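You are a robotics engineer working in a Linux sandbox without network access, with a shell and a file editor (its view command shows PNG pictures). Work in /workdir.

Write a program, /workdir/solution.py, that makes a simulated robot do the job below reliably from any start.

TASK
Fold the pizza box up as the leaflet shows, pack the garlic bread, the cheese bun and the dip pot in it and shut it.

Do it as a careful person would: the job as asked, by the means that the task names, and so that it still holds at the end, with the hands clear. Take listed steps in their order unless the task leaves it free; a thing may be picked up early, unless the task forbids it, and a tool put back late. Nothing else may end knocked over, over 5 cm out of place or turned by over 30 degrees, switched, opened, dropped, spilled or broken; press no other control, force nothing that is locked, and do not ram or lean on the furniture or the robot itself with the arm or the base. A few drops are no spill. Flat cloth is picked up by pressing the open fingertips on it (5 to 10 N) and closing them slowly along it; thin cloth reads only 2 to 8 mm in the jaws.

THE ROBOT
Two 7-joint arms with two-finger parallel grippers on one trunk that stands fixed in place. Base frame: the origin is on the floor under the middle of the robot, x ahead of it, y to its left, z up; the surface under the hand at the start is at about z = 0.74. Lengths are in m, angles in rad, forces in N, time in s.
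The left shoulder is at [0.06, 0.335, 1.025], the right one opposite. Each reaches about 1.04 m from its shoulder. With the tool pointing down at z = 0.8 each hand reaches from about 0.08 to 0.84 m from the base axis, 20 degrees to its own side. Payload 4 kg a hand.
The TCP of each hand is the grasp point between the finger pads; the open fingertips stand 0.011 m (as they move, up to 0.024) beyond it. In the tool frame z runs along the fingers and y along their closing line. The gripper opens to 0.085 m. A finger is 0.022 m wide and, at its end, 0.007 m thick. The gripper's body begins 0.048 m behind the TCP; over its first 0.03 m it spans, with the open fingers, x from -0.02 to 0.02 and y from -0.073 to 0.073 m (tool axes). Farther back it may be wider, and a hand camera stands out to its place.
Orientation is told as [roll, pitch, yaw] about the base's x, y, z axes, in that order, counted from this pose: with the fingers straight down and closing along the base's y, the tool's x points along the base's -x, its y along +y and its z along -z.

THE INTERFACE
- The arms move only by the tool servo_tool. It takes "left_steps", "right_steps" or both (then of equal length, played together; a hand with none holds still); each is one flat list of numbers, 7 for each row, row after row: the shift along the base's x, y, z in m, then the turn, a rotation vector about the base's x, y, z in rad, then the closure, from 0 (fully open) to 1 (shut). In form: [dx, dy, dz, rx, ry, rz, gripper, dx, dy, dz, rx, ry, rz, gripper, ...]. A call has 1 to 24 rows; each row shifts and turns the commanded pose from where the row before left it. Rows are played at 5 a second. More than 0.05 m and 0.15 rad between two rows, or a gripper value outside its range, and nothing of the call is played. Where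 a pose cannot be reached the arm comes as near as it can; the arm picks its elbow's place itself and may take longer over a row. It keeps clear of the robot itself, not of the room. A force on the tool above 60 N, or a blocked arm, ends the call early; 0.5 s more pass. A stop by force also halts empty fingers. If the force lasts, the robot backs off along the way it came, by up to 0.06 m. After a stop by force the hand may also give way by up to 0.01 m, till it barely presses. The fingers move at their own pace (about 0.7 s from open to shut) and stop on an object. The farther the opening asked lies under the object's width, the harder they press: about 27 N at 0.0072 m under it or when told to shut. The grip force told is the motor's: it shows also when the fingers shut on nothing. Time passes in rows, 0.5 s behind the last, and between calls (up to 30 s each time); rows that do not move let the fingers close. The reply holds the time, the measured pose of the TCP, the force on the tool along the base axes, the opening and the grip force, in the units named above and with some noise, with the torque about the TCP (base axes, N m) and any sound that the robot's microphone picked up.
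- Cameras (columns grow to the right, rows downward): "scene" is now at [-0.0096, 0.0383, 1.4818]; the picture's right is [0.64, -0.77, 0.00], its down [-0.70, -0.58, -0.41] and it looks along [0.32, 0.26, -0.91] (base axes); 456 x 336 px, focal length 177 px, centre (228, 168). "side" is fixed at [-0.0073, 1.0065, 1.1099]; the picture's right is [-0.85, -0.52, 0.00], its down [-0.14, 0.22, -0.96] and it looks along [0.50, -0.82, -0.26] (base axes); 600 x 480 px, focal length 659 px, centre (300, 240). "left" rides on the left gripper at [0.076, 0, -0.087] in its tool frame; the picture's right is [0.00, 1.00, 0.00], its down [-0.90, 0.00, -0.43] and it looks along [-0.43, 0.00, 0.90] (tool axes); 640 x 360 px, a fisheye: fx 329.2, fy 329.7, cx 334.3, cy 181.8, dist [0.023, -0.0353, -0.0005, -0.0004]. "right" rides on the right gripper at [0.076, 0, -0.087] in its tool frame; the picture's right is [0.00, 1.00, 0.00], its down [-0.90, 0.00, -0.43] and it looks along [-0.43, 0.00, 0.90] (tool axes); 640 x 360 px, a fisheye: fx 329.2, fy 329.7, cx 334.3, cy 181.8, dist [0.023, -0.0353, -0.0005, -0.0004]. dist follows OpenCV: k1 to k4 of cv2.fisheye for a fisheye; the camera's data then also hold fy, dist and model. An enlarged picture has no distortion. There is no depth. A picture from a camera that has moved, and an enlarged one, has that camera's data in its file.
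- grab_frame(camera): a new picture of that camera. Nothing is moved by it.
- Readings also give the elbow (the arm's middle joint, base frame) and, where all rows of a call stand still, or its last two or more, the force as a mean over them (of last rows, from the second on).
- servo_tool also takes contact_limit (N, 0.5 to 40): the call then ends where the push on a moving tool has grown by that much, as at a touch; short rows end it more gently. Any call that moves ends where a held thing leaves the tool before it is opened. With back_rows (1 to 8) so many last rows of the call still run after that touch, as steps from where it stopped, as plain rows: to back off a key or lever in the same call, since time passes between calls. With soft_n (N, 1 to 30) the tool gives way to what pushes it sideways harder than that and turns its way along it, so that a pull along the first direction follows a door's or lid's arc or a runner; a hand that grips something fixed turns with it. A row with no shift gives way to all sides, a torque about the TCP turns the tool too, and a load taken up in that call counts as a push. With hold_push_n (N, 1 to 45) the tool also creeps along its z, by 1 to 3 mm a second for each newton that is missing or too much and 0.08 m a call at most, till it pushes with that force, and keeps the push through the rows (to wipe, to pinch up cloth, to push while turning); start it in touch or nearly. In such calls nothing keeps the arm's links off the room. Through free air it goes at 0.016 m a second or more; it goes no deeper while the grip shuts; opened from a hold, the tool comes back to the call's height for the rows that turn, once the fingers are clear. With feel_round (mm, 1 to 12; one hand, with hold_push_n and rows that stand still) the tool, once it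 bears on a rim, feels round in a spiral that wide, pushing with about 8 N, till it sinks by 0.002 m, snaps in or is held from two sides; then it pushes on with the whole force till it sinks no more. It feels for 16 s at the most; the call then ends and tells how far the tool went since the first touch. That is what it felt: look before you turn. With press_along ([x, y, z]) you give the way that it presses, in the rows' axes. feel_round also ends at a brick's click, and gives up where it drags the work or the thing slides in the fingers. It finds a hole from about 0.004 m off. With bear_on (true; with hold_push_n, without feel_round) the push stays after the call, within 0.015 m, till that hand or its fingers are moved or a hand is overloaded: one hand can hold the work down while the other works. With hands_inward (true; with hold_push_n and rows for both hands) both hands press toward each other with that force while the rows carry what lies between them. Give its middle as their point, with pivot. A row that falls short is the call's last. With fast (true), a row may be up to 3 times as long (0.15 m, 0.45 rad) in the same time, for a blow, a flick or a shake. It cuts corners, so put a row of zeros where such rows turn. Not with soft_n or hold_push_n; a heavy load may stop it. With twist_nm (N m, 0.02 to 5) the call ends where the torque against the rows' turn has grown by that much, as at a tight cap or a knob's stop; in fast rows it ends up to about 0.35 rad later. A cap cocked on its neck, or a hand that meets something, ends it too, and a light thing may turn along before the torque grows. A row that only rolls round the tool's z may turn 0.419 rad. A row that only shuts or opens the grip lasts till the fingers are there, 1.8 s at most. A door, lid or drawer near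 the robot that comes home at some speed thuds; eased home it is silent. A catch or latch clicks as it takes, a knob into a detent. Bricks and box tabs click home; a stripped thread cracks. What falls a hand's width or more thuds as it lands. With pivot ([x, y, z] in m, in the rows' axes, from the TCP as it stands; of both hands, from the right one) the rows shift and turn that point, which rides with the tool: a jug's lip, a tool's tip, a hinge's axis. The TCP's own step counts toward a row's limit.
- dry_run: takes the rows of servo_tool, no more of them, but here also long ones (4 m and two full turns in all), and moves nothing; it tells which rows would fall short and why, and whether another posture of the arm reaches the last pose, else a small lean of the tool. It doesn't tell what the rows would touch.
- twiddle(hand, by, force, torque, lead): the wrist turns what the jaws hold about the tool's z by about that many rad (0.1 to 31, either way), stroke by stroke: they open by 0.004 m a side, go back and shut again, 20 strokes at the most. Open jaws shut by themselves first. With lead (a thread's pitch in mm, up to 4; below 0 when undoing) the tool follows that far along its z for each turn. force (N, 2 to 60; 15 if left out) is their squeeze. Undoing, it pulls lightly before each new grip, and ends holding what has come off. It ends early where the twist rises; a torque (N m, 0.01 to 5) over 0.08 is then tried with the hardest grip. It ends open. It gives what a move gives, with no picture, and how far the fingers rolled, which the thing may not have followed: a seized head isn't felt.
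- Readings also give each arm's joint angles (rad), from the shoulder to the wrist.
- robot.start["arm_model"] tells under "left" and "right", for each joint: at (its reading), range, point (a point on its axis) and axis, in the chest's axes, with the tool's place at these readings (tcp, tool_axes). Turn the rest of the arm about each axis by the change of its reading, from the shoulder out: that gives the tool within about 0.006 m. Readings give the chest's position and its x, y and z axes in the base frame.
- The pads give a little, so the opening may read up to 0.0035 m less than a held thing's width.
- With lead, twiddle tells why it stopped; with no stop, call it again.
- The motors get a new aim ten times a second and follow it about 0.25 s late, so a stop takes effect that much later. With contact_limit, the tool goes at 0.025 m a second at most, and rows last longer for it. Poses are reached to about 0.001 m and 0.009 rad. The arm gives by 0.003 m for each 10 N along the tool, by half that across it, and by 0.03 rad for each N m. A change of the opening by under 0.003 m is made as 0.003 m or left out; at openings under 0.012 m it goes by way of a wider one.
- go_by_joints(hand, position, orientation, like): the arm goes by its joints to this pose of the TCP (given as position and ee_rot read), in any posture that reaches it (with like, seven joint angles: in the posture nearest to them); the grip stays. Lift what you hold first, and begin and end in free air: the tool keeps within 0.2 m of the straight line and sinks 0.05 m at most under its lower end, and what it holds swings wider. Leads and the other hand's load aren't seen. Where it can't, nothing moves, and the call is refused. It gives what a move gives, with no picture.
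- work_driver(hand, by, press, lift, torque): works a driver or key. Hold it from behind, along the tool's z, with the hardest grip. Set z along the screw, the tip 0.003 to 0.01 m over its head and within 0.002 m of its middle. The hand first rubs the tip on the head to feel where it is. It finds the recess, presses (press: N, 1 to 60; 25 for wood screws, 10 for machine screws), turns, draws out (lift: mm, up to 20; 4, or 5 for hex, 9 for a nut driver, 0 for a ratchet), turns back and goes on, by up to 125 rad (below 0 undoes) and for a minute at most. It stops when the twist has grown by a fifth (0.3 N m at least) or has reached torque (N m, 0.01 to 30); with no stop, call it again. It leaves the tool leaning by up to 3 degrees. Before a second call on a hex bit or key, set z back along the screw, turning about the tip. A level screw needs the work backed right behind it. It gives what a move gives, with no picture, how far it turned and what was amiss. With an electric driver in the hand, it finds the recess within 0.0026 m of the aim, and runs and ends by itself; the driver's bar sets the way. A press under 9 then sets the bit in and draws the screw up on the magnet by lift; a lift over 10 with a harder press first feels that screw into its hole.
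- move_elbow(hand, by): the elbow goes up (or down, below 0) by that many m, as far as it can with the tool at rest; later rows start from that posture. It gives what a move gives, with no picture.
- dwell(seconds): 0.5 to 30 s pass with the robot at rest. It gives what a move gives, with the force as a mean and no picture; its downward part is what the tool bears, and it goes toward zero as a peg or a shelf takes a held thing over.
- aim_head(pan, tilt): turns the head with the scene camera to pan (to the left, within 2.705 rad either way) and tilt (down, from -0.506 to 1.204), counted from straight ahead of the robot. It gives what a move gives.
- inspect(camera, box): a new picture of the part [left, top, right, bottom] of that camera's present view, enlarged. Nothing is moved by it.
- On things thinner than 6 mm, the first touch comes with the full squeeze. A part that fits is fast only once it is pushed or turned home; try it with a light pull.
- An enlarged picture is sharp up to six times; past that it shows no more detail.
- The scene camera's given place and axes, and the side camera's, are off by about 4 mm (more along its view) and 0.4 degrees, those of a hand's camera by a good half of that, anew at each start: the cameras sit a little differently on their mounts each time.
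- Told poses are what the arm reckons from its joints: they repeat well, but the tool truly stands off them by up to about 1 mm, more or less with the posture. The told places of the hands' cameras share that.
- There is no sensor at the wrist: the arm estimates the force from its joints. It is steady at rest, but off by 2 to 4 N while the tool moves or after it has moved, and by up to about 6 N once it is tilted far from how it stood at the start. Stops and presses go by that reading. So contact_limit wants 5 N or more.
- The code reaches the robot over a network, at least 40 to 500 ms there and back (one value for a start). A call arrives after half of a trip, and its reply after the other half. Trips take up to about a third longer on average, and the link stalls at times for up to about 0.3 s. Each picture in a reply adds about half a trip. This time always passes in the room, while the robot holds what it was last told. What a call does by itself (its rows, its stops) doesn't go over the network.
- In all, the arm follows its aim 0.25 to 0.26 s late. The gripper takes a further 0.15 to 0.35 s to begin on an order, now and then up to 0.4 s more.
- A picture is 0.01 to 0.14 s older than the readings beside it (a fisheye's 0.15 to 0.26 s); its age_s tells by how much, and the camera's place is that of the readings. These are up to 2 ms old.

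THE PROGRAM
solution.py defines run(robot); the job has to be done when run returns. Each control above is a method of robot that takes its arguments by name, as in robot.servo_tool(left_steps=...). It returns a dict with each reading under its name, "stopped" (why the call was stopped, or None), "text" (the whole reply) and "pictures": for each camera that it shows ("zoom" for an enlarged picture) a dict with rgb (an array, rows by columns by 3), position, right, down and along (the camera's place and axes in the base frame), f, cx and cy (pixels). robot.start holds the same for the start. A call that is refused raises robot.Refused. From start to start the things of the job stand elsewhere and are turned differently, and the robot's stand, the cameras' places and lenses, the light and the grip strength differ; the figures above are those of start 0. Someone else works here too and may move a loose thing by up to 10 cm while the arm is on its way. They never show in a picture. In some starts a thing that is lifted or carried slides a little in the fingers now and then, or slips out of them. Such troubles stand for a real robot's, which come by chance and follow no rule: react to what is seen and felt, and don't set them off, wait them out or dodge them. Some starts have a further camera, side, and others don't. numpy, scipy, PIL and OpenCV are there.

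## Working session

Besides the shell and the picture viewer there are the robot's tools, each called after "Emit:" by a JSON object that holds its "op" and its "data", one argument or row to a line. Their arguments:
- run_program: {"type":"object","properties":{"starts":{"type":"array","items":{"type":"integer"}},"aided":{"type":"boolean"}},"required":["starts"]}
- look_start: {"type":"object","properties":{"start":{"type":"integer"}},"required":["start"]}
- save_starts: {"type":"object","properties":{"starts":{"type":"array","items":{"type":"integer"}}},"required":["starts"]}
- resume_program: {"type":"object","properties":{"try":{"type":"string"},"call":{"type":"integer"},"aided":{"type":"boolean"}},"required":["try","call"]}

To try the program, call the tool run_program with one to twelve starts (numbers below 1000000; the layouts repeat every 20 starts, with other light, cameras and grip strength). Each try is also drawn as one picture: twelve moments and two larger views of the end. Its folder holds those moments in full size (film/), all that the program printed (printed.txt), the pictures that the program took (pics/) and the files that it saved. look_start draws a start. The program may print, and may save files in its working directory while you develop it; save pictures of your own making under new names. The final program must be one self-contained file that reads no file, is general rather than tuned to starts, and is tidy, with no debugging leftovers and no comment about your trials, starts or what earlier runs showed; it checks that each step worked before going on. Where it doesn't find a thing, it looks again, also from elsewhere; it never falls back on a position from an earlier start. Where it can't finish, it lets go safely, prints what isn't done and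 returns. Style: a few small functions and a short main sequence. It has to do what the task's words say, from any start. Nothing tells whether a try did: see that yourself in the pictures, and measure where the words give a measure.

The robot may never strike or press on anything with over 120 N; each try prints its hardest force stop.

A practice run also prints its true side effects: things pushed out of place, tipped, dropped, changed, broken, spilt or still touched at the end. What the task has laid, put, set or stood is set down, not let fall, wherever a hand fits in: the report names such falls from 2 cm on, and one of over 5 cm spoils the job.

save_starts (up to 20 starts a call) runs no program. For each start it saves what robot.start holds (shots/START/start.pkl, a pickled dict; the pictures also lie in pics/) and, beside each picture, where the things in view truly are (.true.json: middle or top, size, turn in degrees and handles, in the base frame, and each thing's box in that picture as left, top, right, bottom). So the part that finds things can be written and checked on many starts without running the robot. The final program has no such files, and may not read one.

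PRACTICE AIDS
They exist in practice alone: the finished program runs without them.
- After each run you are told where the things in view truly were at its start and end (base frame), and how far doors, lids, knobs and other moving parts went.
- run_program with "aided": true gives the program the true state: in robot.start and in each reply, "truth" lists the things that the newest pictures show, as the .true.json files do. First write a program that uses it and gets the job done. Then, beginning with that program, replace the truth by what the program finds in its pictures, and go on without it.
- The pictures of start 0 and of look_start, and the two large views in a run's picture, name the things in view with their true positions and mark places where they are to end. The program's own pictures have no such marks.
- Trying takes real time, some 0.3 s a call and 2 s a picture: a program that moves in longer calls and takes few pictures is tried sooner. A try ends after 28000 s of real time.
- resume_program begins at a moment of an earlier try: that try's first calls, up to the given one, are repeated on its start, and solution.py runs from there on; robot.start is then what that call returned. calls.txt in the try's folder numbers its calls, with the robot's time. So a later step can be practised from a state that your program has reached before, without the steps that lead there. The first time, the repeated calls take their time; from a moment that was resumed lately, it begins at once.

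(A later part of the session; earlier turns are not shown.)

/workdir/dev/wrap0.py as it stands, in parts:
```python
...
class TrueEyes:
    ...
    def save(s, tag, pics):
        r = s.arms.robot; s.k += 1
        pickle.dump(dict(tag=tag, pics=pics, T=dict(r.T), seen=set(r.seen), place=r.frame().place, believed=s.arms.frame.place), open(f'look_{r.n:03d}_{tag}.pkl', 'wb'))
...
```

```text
truly, at the end (base frame, m): pizza box middle [0.463, 0.09, 0.741], turned -174.0 degrees; garlic bread middle [0.276, 0.393, 0.751], turned 180.0 degrees; pizza box inside top [0.463, 0.088, 0.743], turned -174.0 degrees; cheese bun middle [0.437, 0.385, 0.753], turned 25.0 degrees; dip pot middle [0.229, -0.185, 0.753], turned 29.0 degrees; pizza box inner wall middle [0.445, 0.254, 0.741], turned to 0.0 degrees (shut 90.0, open 0.0); pizza box lid flap middle [0.498, -0.225, 0.741], turned to 0.0 degrees (shut 90.0, open 0.0); pizza box wall top middle [0.448, 0.227, 0.741], turned to -0.0 degrees (shut 90.0, open 0.0); pizza box front wall middle [0.451, 0.2, 0.741], turned to -0.0 degrees (shut 90.0, open 0.0); pizza box right front ear middle [0.346, 0.19, 0.741], turned to -0.0 degrees (shut 90.0, open 0.0); pizza box left front ear middle [0.555, 0.214, 0.741], turned to -0.0 degrees (shut 90.0, open 0.0); pizza box right lid wing middle [0.392, -0.138, 0.741], turned to 0.0 degrees (shut 90.0, open 0.0); pizza box lid middle [0.487, -0.125, 0.741], turned to 0.0 degrees (shut 90.0, open 0.0); pizza box left lid wing middle [0.582, -0.117, 0.741], turned to 0.0 degrees (shut 90.0, open 0.0); pizza box right side middle [0.358, 0.079, 0.741], turned to 0.0 degrees (shut 90.0, open 0.0); pizza box left side middle [0.568, 0.102, 0.741], turned to 0.0 degrees (shut 90.0, open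 0.0)
truly, parts that move: pizza box inner wall turns from 90 (shut) to 0 (open) degrees: 0 at the start, 0 to 0 on the way, 0 at the end; pizza box wall top turns from 90 (shut) to 0 (open) degrees: -0 at the start, -0 to -0 on the way, -0 at the end; pizza box front wall turns from 90 (shut) to 0 (open) degrees: -0 at the start, -0 to -0 on the way, -0 at the end; pizza box left front ear turns from 90 (shut) to 0 (open) degrees: -0 at the start, -0 to -0 on the way, -0 at the end; pizza box right lid wing turns from 90 (shut) to 0 (open) degrees: 0 at the start, 0 to 0 on the way, 0 at the end; pizza box lid turns from 90 (shut) to 0 (open) degrees: 0 at the start, 0 to 0 on the way, 0 at the end; pizza box right front ear turns from 90 (shut) to 0 (open) degrees: -0 at the start, -0 to -0 on the way, -0 at the end; pizza box lid flap turns from 90 (shut) to 0 (open) degrees: 0 at the start, 0 to 0 on the way, 0 at the end
Stopped: no room to set the bread aside. Not done: lay out, raise sides, turn in front ears, raise front wall, lock front wall, turn in back ears, raise wings and flap, raise back wall, pack food, shut box

start 409: the program ran to its end; ended at 977 s after 456 calls; force stops 0; side effects: none; picture: runs/093_start409/film.png
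truly, at the start (base frame, m): pizza box middle [0.588, -0.084, 0.741], turned -170.0 degrees; garlic bread middle [0.438, 0.129, 0.751], turned -83.0 degrees; pizza box inside top [0.588, -0.086, 0.743], turned -170.0 degrees; cheese bun middle [0.421, -0.037, 0.753], turned 175.0 degrees; dip pot middle [0.438, -0.249, 0.753], turned 177.0 degrees; pizza box right lid wing middle [0.532, -0.317, 0.741], turned to 0.0 degrees (shut 90.0, open 0.0); pizza box lid middle [0.626, -0.297, 0.741], turned to 0.0 degrees (shut 90.0, open 0.0); pizza box lid flap middle [0.644, -0.396, 0.741], turned to 0.0 degrees (shut 90.0, open 0.0); pizza box right back ear middle [0.503, -0.211, 0.741], turned to 0.0 degrees (shut 90.0, open 0.0); pizza box back wall middle [0.607, -0.193, 0.741], turned to -0.0 degrees (shut 90.0, open 0.0); pizza box inner wall middle [0.559, 0.078, 0.741], turned to 0.0 degrees (shut 90.0, open 0.0); pizza box left lid wing middle [0.721, -0.283, 0.741], turned to 0.0 degrees (shut 90.0, open 0.0); pizza box wall top middle [0.563, 0.052, 0.741], turned to -0.0 degrees (shut 90.0, open 0.0); pizza box front wall middle [0.568, 0.025, 0.741], turned to -0.0 degrees (shut 90.0, open 0.0); pizza box right front ear middle [0.464, 0.008, 0.741], turned to -0.0 degrees (shut 90.0, open 0.0); pizza box left back ear middle [0.711, -0.174, 0.741], turned to 0.0 degrees (shut 90.0, open 0.0)
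truly, at the end (base frame, m): pizza box middle [0.535, 0.098, 0.741], turned -179.0 degrees; garlic bread middle [0.541, 0.049, 0.754], turned -179.0 degrees; pizza box inside top [0.535, 0.096, 0.743], turned -179.0 degrees; cheese bun middle [0.502, 0.123, 0.756], turned 174.0 degrees; dip pot middle [0.573, 0.123, 0.756], turned 177.0 degrees; pizza box wall top middle [0.535, 0.182, 0.79], turned to 89.1 degrees (shut 90.0, open 0.0); pizza box front wall middle [0.535, 0.185, 0.766], turned to 89.4 degrees (shut 90.0, open 0.0); pizza box inner wall middle [0.535, 0.178, 0.766], turned to 90.0 degrees (shut 90.0, open 0.0); pizza box lid flap middle [0.535, 0.173, 0.77], turned to 87.0 degrees (shut 90.0, open 0.0); pizza box right front ear middle [0.482, 0.181, 0.766], turned to 89.6 degrees (shut 90.0, open 0.0); pizza box left front ear middle [0.587, 0.182, 0.766], turned to 89.6 degrees (shut 90.0, open 0.0); pizza box lid middle [0.535, 0.091, 0.789], turned to 92.6 degrees (shut 90.0, open 0.0); pizza box right lid wing middle [0.46, 0.094, 0.771], turned to 95.9 degrees (shut 90.0, open 0.0); pizza box left lid wing middle [0.61, 0.095, 0.771], turned to 96.5 degrees (shut 90.0, open 0.0); pizza box right side middle [0.454, 0.097, 0.766], turned to 89.2 degrees (shut 90.0, open 0.0); pizza box left side middle [0.617, 0.099, 0.766], turned to 89.2 degrees (shut 90.0, open 0.0)
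truly, parts that move: pizza box right lid wing turns from 90 (shut) to 0 (open) degrees: 0 at the start, 0 to 163.9 on the way, 95.9 at the end; pizza box lid turns from 90 (shut) to 0 (open) degrees: 0 at the start, -1 to 92.6 on the way, 92.6 at the end; pizza box lid flap turns from 90 (shut) to 0 (open) degrees: 0 at the start, 0 to 120.3 on the way, 87 at the end; pizza box right back ear turns from 90 (shut) to 0 (open) degrees: 0 at the start, -40.3 to 159.1 on the way, 90.5 at the end; pizza box back wall turns from 90 (shut) to 0 (open) degrees: -0 at the start, -0.1 to 90.6 on the way, 87.5 at the end; pizza box inner wall turns from 90 (shut) to 0 (open) degrees: 0 at the start, 0 to 108.7 on the way, 90 at the end; pizza box left lid wing turns from 90 (shut) to 0 (open) degrees: 0 at the start, 0 to 165 on the way, 96.5 at the end; pizza box wall top turns from 90 (shut) to 0 (open) degrees: -0 at the start, -0 to 98.1 on the way, 89.1 at the end
The box is folded, packed and shut.

start 410: the program ran to its end; ended at 900 s after 440 calls; force stops 0; side effects: none; picture: runs/093_start410/film.png
truly, at the start (base frame, m): pizza box middle [0.626, -0.079, 0.741], turned -8.0 degrees; garlic bread middle [0.449, -0.06, 0.751], turned -124.0 degrees; pizza box inside top [0.627, -0.077, 0.743], turned -8.0 degrees; cheese bun middle [0.45, -0.186, 0.753], turned -156.0 degrees; dip pot middle [0.436, -0.271, 0.753], turned 24.0 degrees; pizza box left back ear middle [0.536, 0.044, 0.741], turned to 0.0 degrees (shut 90.0, open 0.0); pizza box left lid wing middle [0.561, 0.151, 0.741], turned to 0.0 degrees (shut 90.0, open 0.0); pizza box left side middle [0.522, -0.065, 0.741], turned to 0.0 degrees (shut 90.0, open 0.0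); pizza box back wall middle [0.641, 0.031, 0.741], turned to -0.0 degrees (shut 90.0, open 0.0); pizza box lid middle [0.655, 0.136, 0.741], turned to 0.0 degrees (shut 90.0, open 0.0); pizza box left front ear middle [0.507, -0.176, 0.741], turned to -0.0 degrees (shut 90.0, open 0.0); pizza box inner wall middle [0.604, -0.242, 0.741], turned to 0.0 degrees (shut 90.0, open 0.0); pizza box wall top middle [0.608, -0.216, 0.741], turned to -0.0 degrees (shut 90.0, open 0.0); pizza box lid flap middle [0.668, 0.236, 0.741], turned to 0.0 degrees (shut 90.0, open 0.0); pizza box front wall middle [0.612, -0.189, 0.741], turned to -0.0 degrees (shut 90.0, open 0.0); pizza box right back ear middle [0.745, 0.017, 0.741], turned to 0.0 degrees (shut 90.0, open 0.0)
truly, at the end (base frame, m): pizza box middle [0.537, -0.089, 0.741], turned -2.0 degrees; garlic bread middle [0.542, -0.042, 0.754], turned -2.0 degrees; pizza box inside top [0.537, -0.088, 0.743], turned -2.0 degrees; cheese bun middle [0.501, -0.114, 0.756], turned -155.0 degrees; dip pot middle [0.572, -0.117, 0.756], turned 21.0 degrees; pizza box wall top middle [0.533, -0.173, 0.79], turned to 89.3 degrees (shut 90.0, open 0.0); pizza box front wall middle [0.533, -0.176, 0.766], turned to 89.4 degrees (shut 90.0, open 0.0); pizza box inner wall middle [0.533, -0.169, 0.766], turned to 89.9 degrees (shut 90.0, open 0.0); pizza box lid flap middle [0.534, -0.165, 0.77], turned to 86.9 degrees (shut 90.0, open 0.0); pizza box left front ear middle [0.481, -0.171, 0.766], turned to 89.6 degrees (shut 90.0, open 0.0); pizza box right front ear middle [0.586, -0.175, 0.766], turned to 89.6 degrees (shut 90.0, open 0.0); pizza box lid middle [0.537, -0.082, 0.789], turned to 92.7 degrees (shut 90.0, open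 0.0); pizza box left lid wing middle [0.461, -0.082, 0.771], turned to 94.8 degrees (shut 90.0, open 0.0); pizza box left side middle [0.455, -0.086, 0.766], turned to 89.2 degrees (shut 90.0, open 0.0); pizza box right lid wing middle [0.612, -0.088, 0.771], turned to 94.5 degrees (shut 90.0, open 0.0); pizza box right side middle [0.618, -0.093, 0.766], turned to 89.2 degrees (shut 90.0, open 0.0)
truly, parts that move: pizza box left back ear turns from 90 (shut) to 0 (open) degrees: 0 at the start, -38.4 to 157.1 on the way, 89.4 at the end; pizza box left lid wing turns from 90 (shut) to 0 (open) degrees: 0 at the start, 0 to 162.5 on the way, 94.8 at the end; pizza box left side turns from 90 (shut) to 0 (open) degrees: 0 at the start, 0 to 149.3 on the way, 89.2 at the end; pizza box back wall turns from 90 (shut) to 0 (open) degrees: -0 at the start, -0.1 to 90.6 on the way, 87.4 at the end; pizza box lid turns from 90 (shut) to 0 (open) degrees: 0 at the start, -0.7 to 92.7 on the way, 92.7 at the end; pizza box left front ear turns from 90 (shut) to 0 (open) degrees: -0 at the start, -38.5 to 155.6 on the way, 89.6 at the end; pizza box inner wall turns from 90 (shut) to 0 (open) degrees: 0 at the start, 0 to 110.3 on the way, 89.9 at the end; pizza box wall top turns from 90 (shut) to 0 (open) degrees: -0 at the start, -0 to 98.3 on the way, 89.3 at the end
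The box is folded, packed and shut.

start 411: the program ran to its end; ended at 930 s after 456 calls; force stops 0; side effects: none; picture: runs/093_start411/film.png
truly, at the start (base frame, m): pizza box middle [0.581, -0.094, 0.741], turned 168.0 degrees; garlic bread middle [0.418, 0.065, 0.751], turned -105.0 degrees; pizza box inside top [0.581, -0.096, 0.743], turned 168.0 degrees; cheese bun middle [0.404, -0.244, 0.753], turned 57.0 degrees; dip pot middle [0.395, -0.066, 0.753], turned 47.0 degrees; pizza box right front ear middle [0.501, 0.037, 0.741], turned to 0.0 degrees (shut 90.0, open 0.0); pizza box inner wall middle [0.615, 0.067, 0.741], turned to -0.0 degrees (shut 90.0, open 0.0); pizza box wall top middle [0.61, 0.041, 0.741], turned to -0.0 degrees (shut 90.0, open 0.0); pizza box front wall middle [0.604, 0.014, 0.741], turned to -0.0 degrees (shut 90.0, open 0.0); pizza box right side middle [0.478, -0.072, 0.741], turned to 0.0 degrees (shut 90.0, open 0.0); pizza box left front ear middle [0.708, -0.006, 0.741], turned to -0.0 degrees (shut 90.0, open 0.0); pizza box right lid wing middle [0.442, -0.289, 0.741], turned to -0.0 degrees (shut 90.0, open 0.0); pizza box lid middle [0.536, -0.306, 0.741], turned to 0.0 degrees (shut 90.0, open 0.0); pizza box right back ear middle [0.455, -0.18, 0.741], turned to 0.0 degrees (shut 90.0, open 0.0); pizza box lid flap middle [0.515, -0.405, 0.741], turned to 0.0 degrees (shut 90.0, open 0.0); pizza box back wall middle [0.558, -0.203, 0.741], turned to -0.0 degrees (shut 90.0, open 0.0)
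truly, at the end (base frame, m): pizza box middle [0.496, 0.082, 0.741], turned 179.0 degrees; garlic bread middle [0.5, 0.036, 0.754], turned 180.0 degrees; pizza box inside top [0.496, 0.08, 0.743], turned 179.0 degrees; cheese bun middle [0.461, 0.109, 0.756], turned 60.0 degrees; dip pot middle [0.533, 0.109, 0.756], turned 48.0 degrees; pizza box wall top middle [0.497, 0.166, 0.79], turned to 89.3 degrees (shut 90.0, open 0.0); pizza box front wall middle [0.497, 0.169, 0.766], turned to 89.4 degrees (shut 90.0, open 0.0); pizza box inner wall middle [0.497, 0.162, 0.766], turned to 89.8 degrees (shut 90.0, open 0.0); pizza box lid flap middle [0.497, 0.157, 0.77], turned to 87.1 degrees (shut 90.0, open 0.0); pizza box left front ear middle [0.549, 0.165, 0.766], turned to 89.6 degrees (shut 90.0, open 0.0); pizza box right front ear middle [0.444, 0.166, 0.766], turned to 89.6 degrees (shut 90.0, open 0.0); pizza box lid middle [0.495, 0.075, 0.79], turned to 92.5 degrees (shut 90.0, open 0.0); pizza box left lid wing middle [0.57, 0.077, 0.771], turned to 96.7 degrees (shut 90.0, open 0.0); pizza box right lid wing middle [0.42, 0.079, 0.771], turned to 95.0 degrees (shut 90.0, open 0.0); pizza box left side middle [0.577, 0.081, 0.766], turned to 89.2 degrees (shut 90.0, open 0.0); pizza box right side middle [0.414, 0.083, 0.766], turned to 89.2 degrees (shut 90.0, open 0.0)
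truly, parts that move: pizza box right front ear turns from 90 (shut) to 0 (open) degrees: 0 at the start, -49.3 to 154.4 on the way, 89.6 at the end; pizza box inner wall turns from 90 (shut) to 0 (open) degrees: -0 at the start, -0 to 109.4 on the way, 89.8 at the end; pizza box wall top turns from 90 (shut) to 0 (open) degrees: -0 at the start, -0 to 98.3 on the way, 89.3 at the end; pizza box front wall turns from 90 (shut) to 0 (open) degrees: -0 at the start, -0 to 90.6 on the way, 89.4 at the end; pizza box right side turns from 90 (shut) to 0 (open) degrees: 0 at the start, 0 to 152.1 on the way, 89.2 at the end; pizza box left front ear turns from 90 (shut) to 0 (open) degrees: -0 at the start, -43.2 to 154.3 on the way, 89.6 at the end; pizza box right lid wing turns from 90 (shut) to 0 (open) degrees: -0 at the start, -0 to 162.7 on the way, 95 at the end; pizza box lid turns from 90 (shut) to 0 (open) degrees: 0 at the start, -0.8 to 92.5 on the way, 92.5 at the end
the food slipped from the fingers; looking again
The box is folded, packed and shut.

start 412: the program ran to its end; ended at 875 s after 437 calls; force stops 0; side effects: none; picture: runs/093_start412/film.png
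truly, at the start (base frame, m): pizza box middle [0.462, 0.018, 0.741], turned -4.0 degrees; garlic bread middle [0.308, 0.176, 0.751], turned -97.0 degrees; pizza box inside top [0.462, 0.02, 0.743], turned -4.0 degrees; cheese bun middle [0.381, -0.257, 0.753], turned 124.0 degrees; dip pot middle [0.282, -0.022, 0.753], turned 155.0 degrees; pizza box inner wall middle [0.45, -0.147, 0.741], turned to 0.0 degrees (shut 90.0, open 0.0); pizza box wall top middle [0.452, -0.12, 0.741], turned to -0.0 degrees (shut 90.0, open 0.0); pizza box right front ear middle [0.559, -0.102, 0.741], turned to -0.0 degrees (shut 90.0, open 0.0); pizza box front wall middle [0.454, -0.092, 0.741], turned to -0.0 degrees (shut 90.0, open 0.0); pizza box lid middle [0.478, 0.234, 0.741], turned to 0.0 degrees (shut 90.0, open 0.0); pizza box right lid wing middle [0.574, 0.23, 0.741], turned to 0.0 degrees (shut 90.0, open 0.0); pizza box back wall middle [0.471, 0.129, 0.741], turned to -0.0 degrees (shut 90.0, open 0.0); pizza box lid flap middle [0.486, 0.334, 0.741], turned to 0.0 degrees (shut 90.0, open 0.0); pizza box left lid wing middle [0.383, 0.244, 0.741], turned to 0.0 degrees (shut 90.0, open 0.0); pizza box right back ear middle [0.576, 0.12, 0.741], turned to 0.0 degrees (shut 90.0, open 0.0); pizza box left front ear middle [0.349, -0.086, 0.741], turned to -0.0 degrees (shut 90.0, open 0.0)
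truly, at the end (base frame, m): pizza box middle [0.441, -0.087, 0.741], turned 1.0 degrees; garlic bread middle [0.443, -0.037, 0.754], turned 2.0 degrees; pizza box inside top [0.441, -0.085, 0.743], turned 1.0 degrees; cheese bun middle [0.408, -0.111, 0.756], turned 125.0 degrees; dip pot middle [0.478, -0.109, 0.756], turned 155.0 degrees; pizza box wall top middle [0.443, -0.17, 0.789], turned to 91.7 degrees (shut 90.0, open 0.0); pizza box front wall middle [0.443, -0.174, 0.766], turned to 89.4 degrees (shut 90.0, open 0.0); pizza box inner wall middle [0.443, -0.167, 0.766], turned to 87.4 degrees (shut 90.0, open 0.0); pizza box lid flap middle [0.443, -0.162, 0.769], turned to 86.7 degrees (shut 90.0, open 0.0); pizza box left front ear middle [0.391, -0.171, 0.766], turned to 89.6 degrees (shut 90.0, open 0.0); pizza box right front ear middle [0.495, -0.169, 0.766], turned to 89.6 degrees (shut 90.0, open 0.0); pizza box lid middle [0.441, -0.08, 0.789], turned to 93.0 degrees (shut 90.0, open 0.0); pizza box right lid wing middle [0.516, -0.081, 0.77], turned to 96.5 degrees (shut 90.0, open 0.0); pizza box right side middle [0.523, -0.085, 0.766], turned to 89.9 degrees (shut 90.0, open 0.0); pizza box left lid wing middle [0.366, -0.084, 0.77], turned to 95.6 degrees (shut 90.0, open 0.0); pizza box left side middle [0.36, -0.088, 0.766], turned to 89.8 degrees (shut 90.0, open 0.0)
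truly, parts that move: pizza box inner wall turns from 90 (shut) to 0 (open) degrees: 0 at the start, 0 to 109.5 on the way, 87.4 at the end; pizza box wall top turns from 90 (shut) to 0 (open) degrees: -0 at the start, -0 to 98.1 on the way, 91.7 at the end; pizza box right front ear turns from 90 (shut) to 0 (open) degrees: -0 at the start, -66.2 to 157.2 on the way, 89.6 at the end; pizza box front wall turns from 90 (shut) to 0 (open) degrees: -0 at the start, -0 to 90.6 on the way, 89.4 at the end; pizza box lid turns from 90 (shut) to 0 (open) degrees: 0 at the start, -0.8 to 93 on the way, 93 at the end; pizza box right lid wing turns from 90 (shut) to 0 (open) degrees: 0 at the start, 0 to 165.1 on the way, 96.5 at the end; pizza box back wall turns from 90 (shut) to 0 (open) degrees: -0 at the start, -0.1 to 90.6 on the way, 87.5 at the end; pizza box lid flap turns from 90 (shut) to 0 (open) degrees: 0 at the start, 0 to 119.5 on the way, 86.7 at the end
The box is folded, packed and shut.
```

```bash
cd /workdir && cat src/4_food.py && ls runs/093_start408 && cat runs/093_start408/printed.txt | head -50
```

```text
# ---------------------------------------------------------------- the food

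def obstacles(arms, name, foods, walls):
    """x, y, radius and top of all that stands in the way of this food, in the box's frame."""
    others = [(*arms.frame.on_table(point), 28, 28)
              for other in foods if other != name for point in footprint(other, *foods[other])]
    rim = [(x, y, 10, 52) for x, y in product(range(-80, 81, 20), repeat=2) if 80 in (abs(x), abs(y))]
    return np.array(others + rim * walls)


def hover(arms, hand, name, food, around):
    """The open hand just over a food: across the bread, else turned so that its fingers have most room."""
    place, inward = arms.frame.on_table(food[0]), np.sign(INWARD[hand])
    opening = FOODS[name].width + 22

    def room(yaw):
        fingers = place + np.outer((-1, 1), unit(yaw + 90)) * (opening / 2 + 5)
        return min(28, (np.linalg.norm(fingers[:, None] - around[:, :2], axis=2) - around[:, 2]).min())

    if name == 'bread':
        along = unit(food[1]) @ arms.frame.axes[:2, :2]
        yaw = wrap(np.degrees(np.arctan2(along[1], along[0])) - 70 * inward, 180) + 70 * inward
    else:
        yaw = max(inward * np.arange(0, 180, 30), key=room)
    near = np.linalg.norm(place - around[:, :2], axis=1) < 85
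    return at(*place, max(45, around[near, 3].max(initial=0) + 8), yaw, opening=opening)


def reach_for(arms, eyes, hand, name, foods, around):
    """Brings the hand over a food till its own camera agrees, since the food may be moved meanwhile."""
    for _ in range(6):
        over, now = hover(arms, hand, name, foods[name], around), arms.pose(hand)
        if not arms.reaches(hand, foods[name][0], -18):
            break
        arms.move({hand: [above(now, 90), above(over, 90), over]}, rest=1)
        seen = eyes.food_under(hand, name)
        if not seen:
            break
        foods[name], aimed = seen, over
        over = hover(arms, hand, name, seen, around)
        if np.linalg.norm((over - aimed)[:2]) < 15 and (name != 'bread' or abs(over[3] - aimed[3]) < 15):
            return over
    raise Mishap(f'the {name} is not where it was')


def pick(arms, eyes, hand, name, foods, around):
    """Takes a food with the lightest grip that lifts it, closing in one go, and tells the grip's pose."""
    food = FOODS[name]
    for opening in food.grip - np.array([0, 0, 0.5, 1]):
        over = reach_for(arms, eyes, hand, name, foods, around)
        down = np.r_[over[:2], food.grip_height, over[3:]]
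        grip = np.r_[down[:6], opening]
        arms.move({hand: over})
        arms.move({hand: down}, step=10, rest=2)
        arms.move({hand: grip}, rest=3)
        arms.settle(hand)
        before = eyes.food_held(hand, name)
        arms.move({hand: [grip + at(0, 0, z, 0) for z in (11, 4, 14)]}, step=8, rest=3)
        if (before ^ eyes.food_held(hand, name)).sum() < 0.1 * before.sum():
            return grip
        arms.move({hand: down + at(0, 0, 14, 0)}, rest=3)
    raise Mishap(f'no hold on the {name}')


def carry(arms, hand, name, path, around):
    """Carries a food low over the table, higher only past what is `around`, and sets it down."""
    way = np.vstack([np.linspace(a, b, 2 + int(np.linalg.norm((b - a)[:2]) / 16))[1:] for a, b in zip(path, path[1:])])
    shoulder = arms.frame.on_table(arms.shoulder(hand))
    for pose in way:
        pose[:2] = shoulder + (pose[:2] - shoulder) * max(1, 270 / np.linalg.norm(pose[:2] - shoulder))
        near = cdist(footprint(name, pose[:2], pose[3]), around[:, :2]).min(0) < around[:, 2] + 52
        pose[2] = path[0][2] + around[near, 3].max(initial=4) + 10
    arms.move({hand: [*way, path[-1] + at(0, 0, 8, 0)]}, step=20, carrying=True)
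    arms.move({hand: path[-1]}, step=3)


def move_food(arms, eyes, hand, name, foods, spot, into_box=False):
    """Tries once to set a food down at `spot` of the box's frame."""
    around = obstacles(arms, name, foods, into_box)
    try:
        grip = pick(arms, eyes, hand, name, foods, around)
        goal = at(*spot, grip[2] + 3 * into_box + 0.5, 0, opening=grip[6])
        gate = [np.r_[goal[0], -165, goal[2:]]] if into_box and grip[1] < -165 else []
        carry(arms, hand, name, [grip, *gate, goal], around)
    except Mishap as mishap:
        print(f'{mishap}; looking again')
    arms.let_go([hand])


def gap_to(frame, places):
    """How far places lie from the flat blank."""
    x, y = frame.on_table(places).T
    return np.hypot(np.maximum(abs(x) - 130, 0), np.maximum(abs(y - 73) - 264, 0))


def gap_to_work(eyes, places):
    """How far a food at these places is clear of the blank's way to the bench, and beyond its front end there."""
    sweep = [gap_to(frame, places) - 45 for frame in slide_path(eyes.true_frame(), eyes.bench)]
    return np.min(sweep + [-275 - eyes.bench.on_table(places)[:, 1]], 0)


def free_spot(arms, eyes, hand, name, foods):
    """A spot that the front hand reaches: for that hand one clear of the work, for the lid hand the nearest."""
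    spots = eyes.table[arms.reaches(hand, eyes.table, 20) & arms.reaches('front', eyes.table, 20)]
    others = np.vstack([footprint(other, *foods[other]) for other in foods if other != name])
    for shift in footprint(name, 0, 0):
        ends = spots + shift
        clear = gap_to_work(eyes, ends) > 25 if hand == 'front' else gap_to(eyes.true_frame(), ends) > 50
        spots = spots[clear & (cdist(ends, others).min(1) > 76) & (ends[:, 0] >= eyes.table[:, 0].min())]
        if not len(spots):
            raise Trouble(f'no room to set the {name} aside')
    if hand == 'front':
        cost = spots[:, 0] + 2 * gap_to(eyes.bench, spots)
    else:
        cost = cdist(spots, [arms.shoulder('front'), foods[name][0]]) @ (0.5, 1)
    return arms.frame.on_table(spots[cost.argmin()])


def clear_bench(arms, eyes):
    """Sets aside the foods that are in the way; the lid hand passes on what the front hand cannot reach."""
    for moves in range(12):
        foods = eyes.find_foods()
        todo = [name for name, food in foods.items()
                if gap_to_work(eyes, footprint(name, *food)).min() < 0 or not arms.reaches('front', food[0])]
        if not todo:
            return moves > 0
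        arms.frame = eyes.bench
        name = min(todo, key=lambda name: arms.frame.on_table(foods[name][0])[1])
        hand = 'front' if arms.reaches('front', foods[name][0]) else 'lid'
        arms.stand_back([OTHER[hand]])
        move_food(arms, eyes, hand, name, foods, free_spot(arms, eyes, hand, name, foods))
    raise Trouble('cannot clear the food out of the way')


def nudge_box(arms, by=45):
    """Drags the empty box by its floor, so that a finger fits between its front wall and what lies there."""
    pin = holder('front', 0, -40)
    arms.move({'front': [above(pin), above(pin, 15)]})
    arms.move({'front': [pin + arms.push(0, 0, -15) + at(0, y, 0, 0) for y in (0, by)]}, step=5)
    arms.retire(['front'])


def pack(arms, eyes, name):
    """Puts a food in the box till it is seen there: the bread along one end, the others in the other half."""
    for _ in range(6):
        foods = eyes.find_foods()
        lie, bread = (arms.frame.on_table(footprint(which, *foods[which])) for which in (name, 'bread'))
        x, y = FOODS[name].packed
        if name != 'bread' and bread[1, 1] < 0:
            y = 8 - y
        in_place = abs(lie[:, 1]).min() > 34 if name == 'bread' else all(abs(lie[0] - (x, 1.4 * y)) < (16, 28))
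        if in_place and abs(lie).max() < 64:
            return
        if name == 'bread' and -145 < lie[:, 1].max() < -88:
            attempt(arms, nudge_box)
        else:
            move_food(arms, eyes, 'front', name, foods, (x, y), into_box=True)
        eyes.locate()
    raise Trouble(f'the {name} is not in the box')


calls.txt
film
film.png
pics
printed.txt
solution.py
Stopped: no room to set the bread aside. Not done: lay out, raise sides, turn in front ears, raise front wall, lock front wall, turn in back ears, raise wings and flap, raise back wall, pack food, shut box
```

View /workdir/runs/093_start408/film.png

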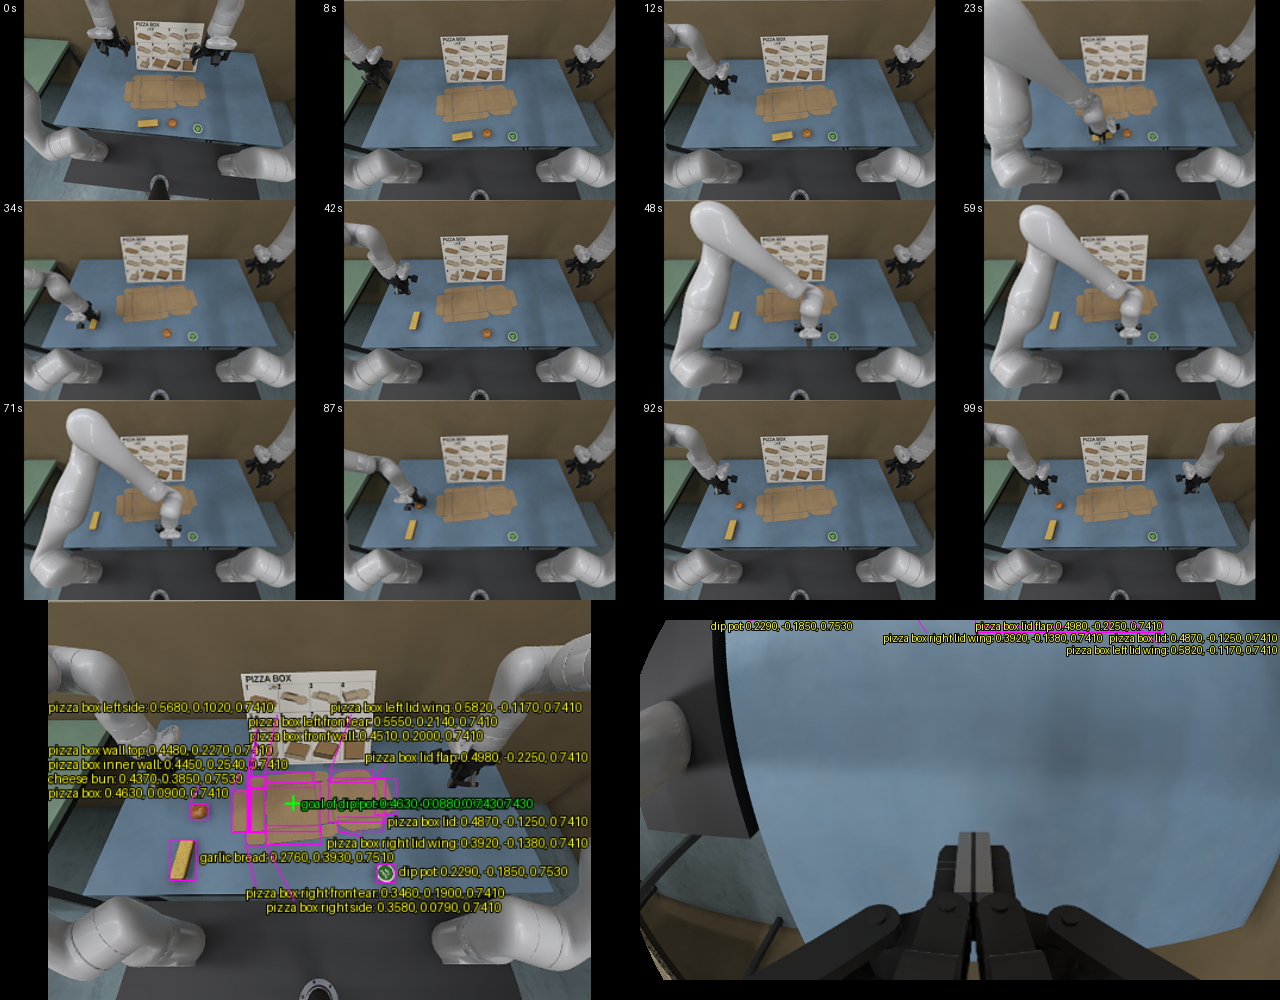

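```bash
cd /workdir && ls runs/093_start408/film runs/093_start408/pics | head -70; cut -c1-170 runs/093_start408/calls.txt | tail -45; grep -n "def reaches" -A10 src/1_arms.py
```

```text
runs/093_start408/film:
00_0s.png
01_8s.png
02_12s.png
03_23s.png
04_34s.png
05_42s.png
06_48s.png
07_59s.png
08_71s.png
09_87s.png
10_92s.png
11_99s.png

runs/093_start408/pics:
000_left.json
000_left.png
000_right.json
000_right.png
000_scene.json
000_scene.png
000_side.json
000_side.png
006_scene.json
006_scene.png
009_zoom.json
009_zoom.png
010_zoom.json
010_zoom.png
011_scene.json
011_scene.png
015_left.json
015_left.png
023_left.json
023_left.png
026_left.json
026_left.png
034_scene.json
034_scene.png
038_left.json
038_left.png
046_left.json
046_left.png
050_left.json
050_left.png
053_left.json
053_left.png
062_left.json
062_left.png
065_left.json
065_left.png
074_scene.json
074_scene.png
21 28.9 s servo_tool
22 29.0 s grab_frame
23 34.0 s servo_tool
24 35.2 s servo_tool
25 37.1 s servo_tool
26 38.7 s servo_tool
27 41.7 s servo_tool
28 41.9 s grab_frame
29 43.6 s servo_tool
30 47.8 s servo_tool
31 47.9 s grab_frame
32 48.9 s servo_tool
33 50.8 s servo_tool
34 52.2 s servo_tool
35 53.8 s dwell
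36 55.4 s dwell
37 57.0 s dwell
38 57.2 s grab_frame
39 59.4 s servo_tool
40 60.3 s servo_tool
41 60.4 s grab_frame
42 62.0 s servo_tool
43 63.8 s servo_tool
44 63.9 s grab_frame
45 64.9 s servo_tool
46 66.7 s servo_tool
47 68.2 s servo_tool
48 69.8 s dwell
49 71.4 s dwell
50 73.0 s dwell
51 73.2 s grab_frame
52 74.0 s servo_tool
53 76.2 s servo_tool
54 76.3 s grab_frame
55 81.9 s servo_tool
56 84.3 s servo_tool
57 85.6 s servo_tool
58 87.4 s servo_tool
59 89.0 s servo_tool
60 92.1 s servo_tool
61 92.2 s grab_frame
62 94.5 s servo_tool
63 96.3 s servo_tool
64 97.2 s servo_tool
65 99.1 s servo_tool
194:    def reaches(self, hand, places, spare=0):
195-        return abs(np.linalg.norm(places - self.shoulder(hand), axis=-1) - 472) < 222 - spare
196-
197-    def retire(self, hands=('front', 'lid')):
198-        """Lifts the hands straight up and takes them out of the head camera's way."""
199-        self.move({hand: above(self.pose(hand)) for hand in hands}, step=20)
200-        self.move({hand: at(0, {'front': -300, 'lid': 440}[hand], 160, INWARD[hand]) for hand in hands})
201-
202-    def let_go(self, hands=('front', 'lid')):
203-        self.move({hand: np.r_[self.pose(hand)[:6], min(85, self.pose(hand)[6] + 16)] for hand in hands}, rest=5)
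204-        self.retire(hands)
```

```bash
cd /workdir && python3 -c "
from PIL import Image
d='runs/093_start408/'
fs=['film/05_42s.png','film/08_71s.png','film/09_87s.png','pics/065_left.png','pics/034_scene.png','pics/074_scene.png']
ims=[Image.open(d+f).convert('RGB') for f in fs]
print([i.size for i in ims])
W=Image.new('RGB',(1500,740))
for k,i in enumerate(ims):
    i.thumbnail((500,370)); W.paste(i,((k%3)*500,(k//3)*370))
W.save('dev/m408.png')
"; sed -n 1,193p src/1_arms.py
```

```text
[(640, 400), (640, 400), (640, 400), (640, 360), (456, 336), (456, 336)]
"""Folds a pizza box from its flat blank, packs the bread, the bun and the dip in it and shuts it.

Lengths are in mm and angles in degrees. Motions are written in the box's frame: the origin lies under the
middle of its floor, y points to the lid, x away from the robot and z up from the table. That frame is
mirrored when the lid lies to the right, and the hands are named after their end of the box: front and lid.
"""
import re
from contextlib import contextmanager, suppress
from dataclasses import dataclass
from itertools import product

import cv2
import numpy as np
from scipy.ndimage import distance_transform_edt, label
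from scipy.spatial.distance import cdist
from scipy.spatial.transform import Rotation

TABLE = 740.0
HEAD_TILT = 1.02                                                        # rad
TOOL_DOWN = np.diag([-1.0, 1.0, -1.0])
ARM_GIVE = np.array([[0.62, 0, 0.25], [0, 0.5, 0], [0.25, 0, 0.65]])    # mm per N, base axes
SIGN = {'left': 1, 'right': -1}
NEAR_FAR = (('near', -1), ('far', 1))                                   # the box's sides and the signs of their x
OTHER = {'front': 'lid', 'lid': 'front'}
POSTURE = [-0.5, 0.3, -0.3, 1.7, 0.1, 1.2, 1.8]                         # rad; from here an arm reaches all of the bench
INWARD = {'front': -90, 'lid': 90}                                      # yaw that turns a hand's camera to the other hand


class Trouble(Exception):
    """A step did not work."""


class Mishap(Trouble):
    """A motion was cut short, but may be tried again."""


# ---------------------------------------------------------------- poses and arms

def unit(angle):
    return np.array([np.cos(np.radians(angle)), np.sin(np.radians(angle))])


def turn(vector):
    return Rotation.from_rotvec(np.radians(vector)).as_matrix()


def wrap(angle, period=360):
    return (angle + period / 2) % period - period / 2


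def at(x, y, z, yaw, lean=(0, 0), opening=0):
    """A hand's pose: the point between its fingertips, its yaw, the lean of its top toward x and y, its opening."""
    return np.array([x, y, z, yaw, *lean, opening], float)


def axes_of(pose):
    return turn([-pose[5], pose[4], 0]) @ turn([0, 0, pose[3]]) @ TOOL_DOWN


def pad_at(x, y, z, toward, yaw, lean, opening):
    """The pose in which the pad that lies `toward` has the inner edge of its tip at x, y, z."""
    pose = at(x, y, z, yaw, lean, opening)
    closing = axes_of(pose)[:, 1]
    pose[:3] -= closing * np.sign(closing[:2] @ toward) * opening / 2
    return pose


def above(pose, z=100):
    return np.r_[pose[:2], max(z, pose[2]), pose[3:]]


def finger_reach(opening):
    """How far the fingertips stand beyond the TCP."""
    return np.sqrt(57.15 ** 2 - (opening / 2 - 5.27) ** 2) - 32.8


class Frame:
    """The box's frame at x, y of the base, with the lid to the left at heading 0."""

    def __init__(self, x, y, heading):
        self.place = np.array([x, y, wrap(heading)], float)
        self.mirror = 1 if unit(heading)[0] > 0 else -1
        self.origin = np.array([x, y, TABLE])
        self.axes = turn([0, 0, heading]) @ np.diag([self.mirror, 1, 1])

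    def to_base(self, points):
        return self.origin + np.asarray(points, float) @ self.axes.T

    def from_base(self, points):
        return (np.asarray(points, float) - self.origin) @ self.axes

    def on_table(self, places):
        """x and y in this frame of places given by the base's x and y."""
        return (places - self.origin[:2]) @ self.axes[:2, :2]

    def side(self, hand):
        return 'left' if (hand == 'lid') == (self.mirror > 0) else 'right'


class Arms:
    """Moves both hands along poses of the box's frame."""

    def __init__(self, robot):
        self.robot, self.reading, self.frame = robot, robot.start, Frame(450, 0, 0)
        self.aim = {side: self.measured(side) for side in SIGN}
        self.opening = {side: min(85, 1000 * self.reading[side + '_opening']) for side in self.aim}
        self.clicks = 0

    def measured(self, side):
        axes = Rotation.from_euler('xyz', self.reading[side + '_ee_rot']).as_matrix() @ TOOL_DOWN
        return 1000 * np.array(self.reading[side + '_position']), axes

    def read(self, hand, name):
        return self.reading[f'{self.frame.side(hand)}_{name}']

    def pose(self, hand):
        """The pose last asked for; its yaw counts the turns of the wrist."""
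        side = self.frame.side(hand)
        tcp, axes = self.aim[side]
        tip = self.frame.from_base(tcp + axes[:, 2] * finger_reach(self.opening[side]))
        axes = self.frame.axes.T @ axes @ np.diag([1, self.frame.mirror, 1])
        lean = np.degrees(-axes[:2, 2] / np.sinc(np.arccos(min(1, -axes[2, 2])) / np.pi))
        upright = turn([lean[1], -lean[0], 0]) @ axes @ TOOL_DOWN
        wrist = np.sign(INWARD[hand]) * (137 - np.degrees(self.read(hand, 'joint angles')[6]))
        yaw = wrist + wrap(np.degrees(np.arctan2(upright[1, 0], upright[0, 0])) - wrist)
        return at(*tip, yaw, lean, self.opening[side])

    def push(self, *force):
        """What to add to a pose in touch so that the hand pushes with this force."""
        return np.r_[self.frame.axes.T @ ARM_GIVE @ self.frame.axes @ force, 0, 0, 0, 0]

    def row(self, hand, pose):
        side = self.frame.side(hand)
        axes = self.frame.axes @ axes_of(pose) @ np.diag([1, self.frame.mirror, 1])
        tcp = self.frame.to_base(pose[:3]) - axes[:, 2] * finger_reach(pose[6])
        last_tcp, last_axes = self.aim[side]
        shift = np.round((tcp - last_tcp) / 1000, 4)        # the robot takes four decimals
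        spin = np.round(Rotation.from_matrix(axes @ last_axes.T).as_rotvec(), 4)
        self.aim[side] = last_tcp + 1000 * shift, Rotation.from_rotvec(spin).as_matrix() @ last_axes
        self.opening[side] = pose[6]
        return np.r_[shift, spin, np.clip(1 - pose[6] / 85, 0, 1)].tolist()

    def move(self, paths, step=35, swing=8, rest=0, carrying=False):
        """Takes each hand through its pose or list of poses, `step` mm and `swing` degrees a row at most."""
        last = {hand: self.pose(hand) for hand in OTHER}
        paths = {hand: np.atleast_2d(path) for hand, path in paths.items()}
        todo = []
        for i in range(max(map(len, paths.values()))):
            goal = {**last, **{hand: path[min(i, len(path) - 1)] for hand, path in paths.items()}}
            ways = [goal[hand] - last[hand] for hand in paths]
            rows = int(max(max(np.linalg.norm(w[:3]) / step, np.linalg.norm(w[3:6]) / swing) for w in ways) + 0.999)
            todo += [{hand: last[hand] + (goal[hand] - last[hand]) * t for hand in goal}
                     for t in np.linspace(0, 1, max(rows, 1) + 1)[1:]]
            last = goal
        todo += [last] * rest
        moving = list(paths)
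        while todo:
            played = self.play(todo[:24], moving, carrying)
            if played < len(todo[:24]):
                moving = list(OTHER)
            todo = todo[played:]

    def play(self, poses, hands, carrying):
        """Plays one call and tells how many of its rows are done."""
        steps = {self.frame.side(hand) + '_steps': sum((self.row(hand, p[hand]) for p in poses), []) for hand in hands}
        self.note(self.robot.servo_tool(**steps))
        text, stopped = self.reading['text'], self.reading['stopped']
        if not stopped and 'out of reach' not in text:
            return len(poses)
        self.aim = {side: self.measured(side) for side in self.aim}
        if 'held thing left' not in text:
            raise Mishap(f'an arm was stopped ({stopped or "out of reach"})')
        if carrying:
            raise Mishap('the food slipped from the fingers')
        return int(re.search(r'in row (\d+)', text)[1]) - 1

    def note(self, reading):
        self.reading = reading
        self.clicks += ' '.join(re.findall(r'heard: .*', reading['text'])).count('click')

    def wait(self, seconds):
        self.note(self.robot.dwell(seconds=seconds))

    def settle(self, hand):
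        """Waits till the fingers have come to rest."""
        openings = []
        while len(openings) < 3 or (np.ptp(openings[-3:]) > 0.0006 and len(openings) < 12):
            self.wait(1)
            openings.append(self.read(hand, 'opening'))

    def shoulder(self, hand):
        return np.array([60, 335 * SIGN[self.frame.side(hand)]])
```

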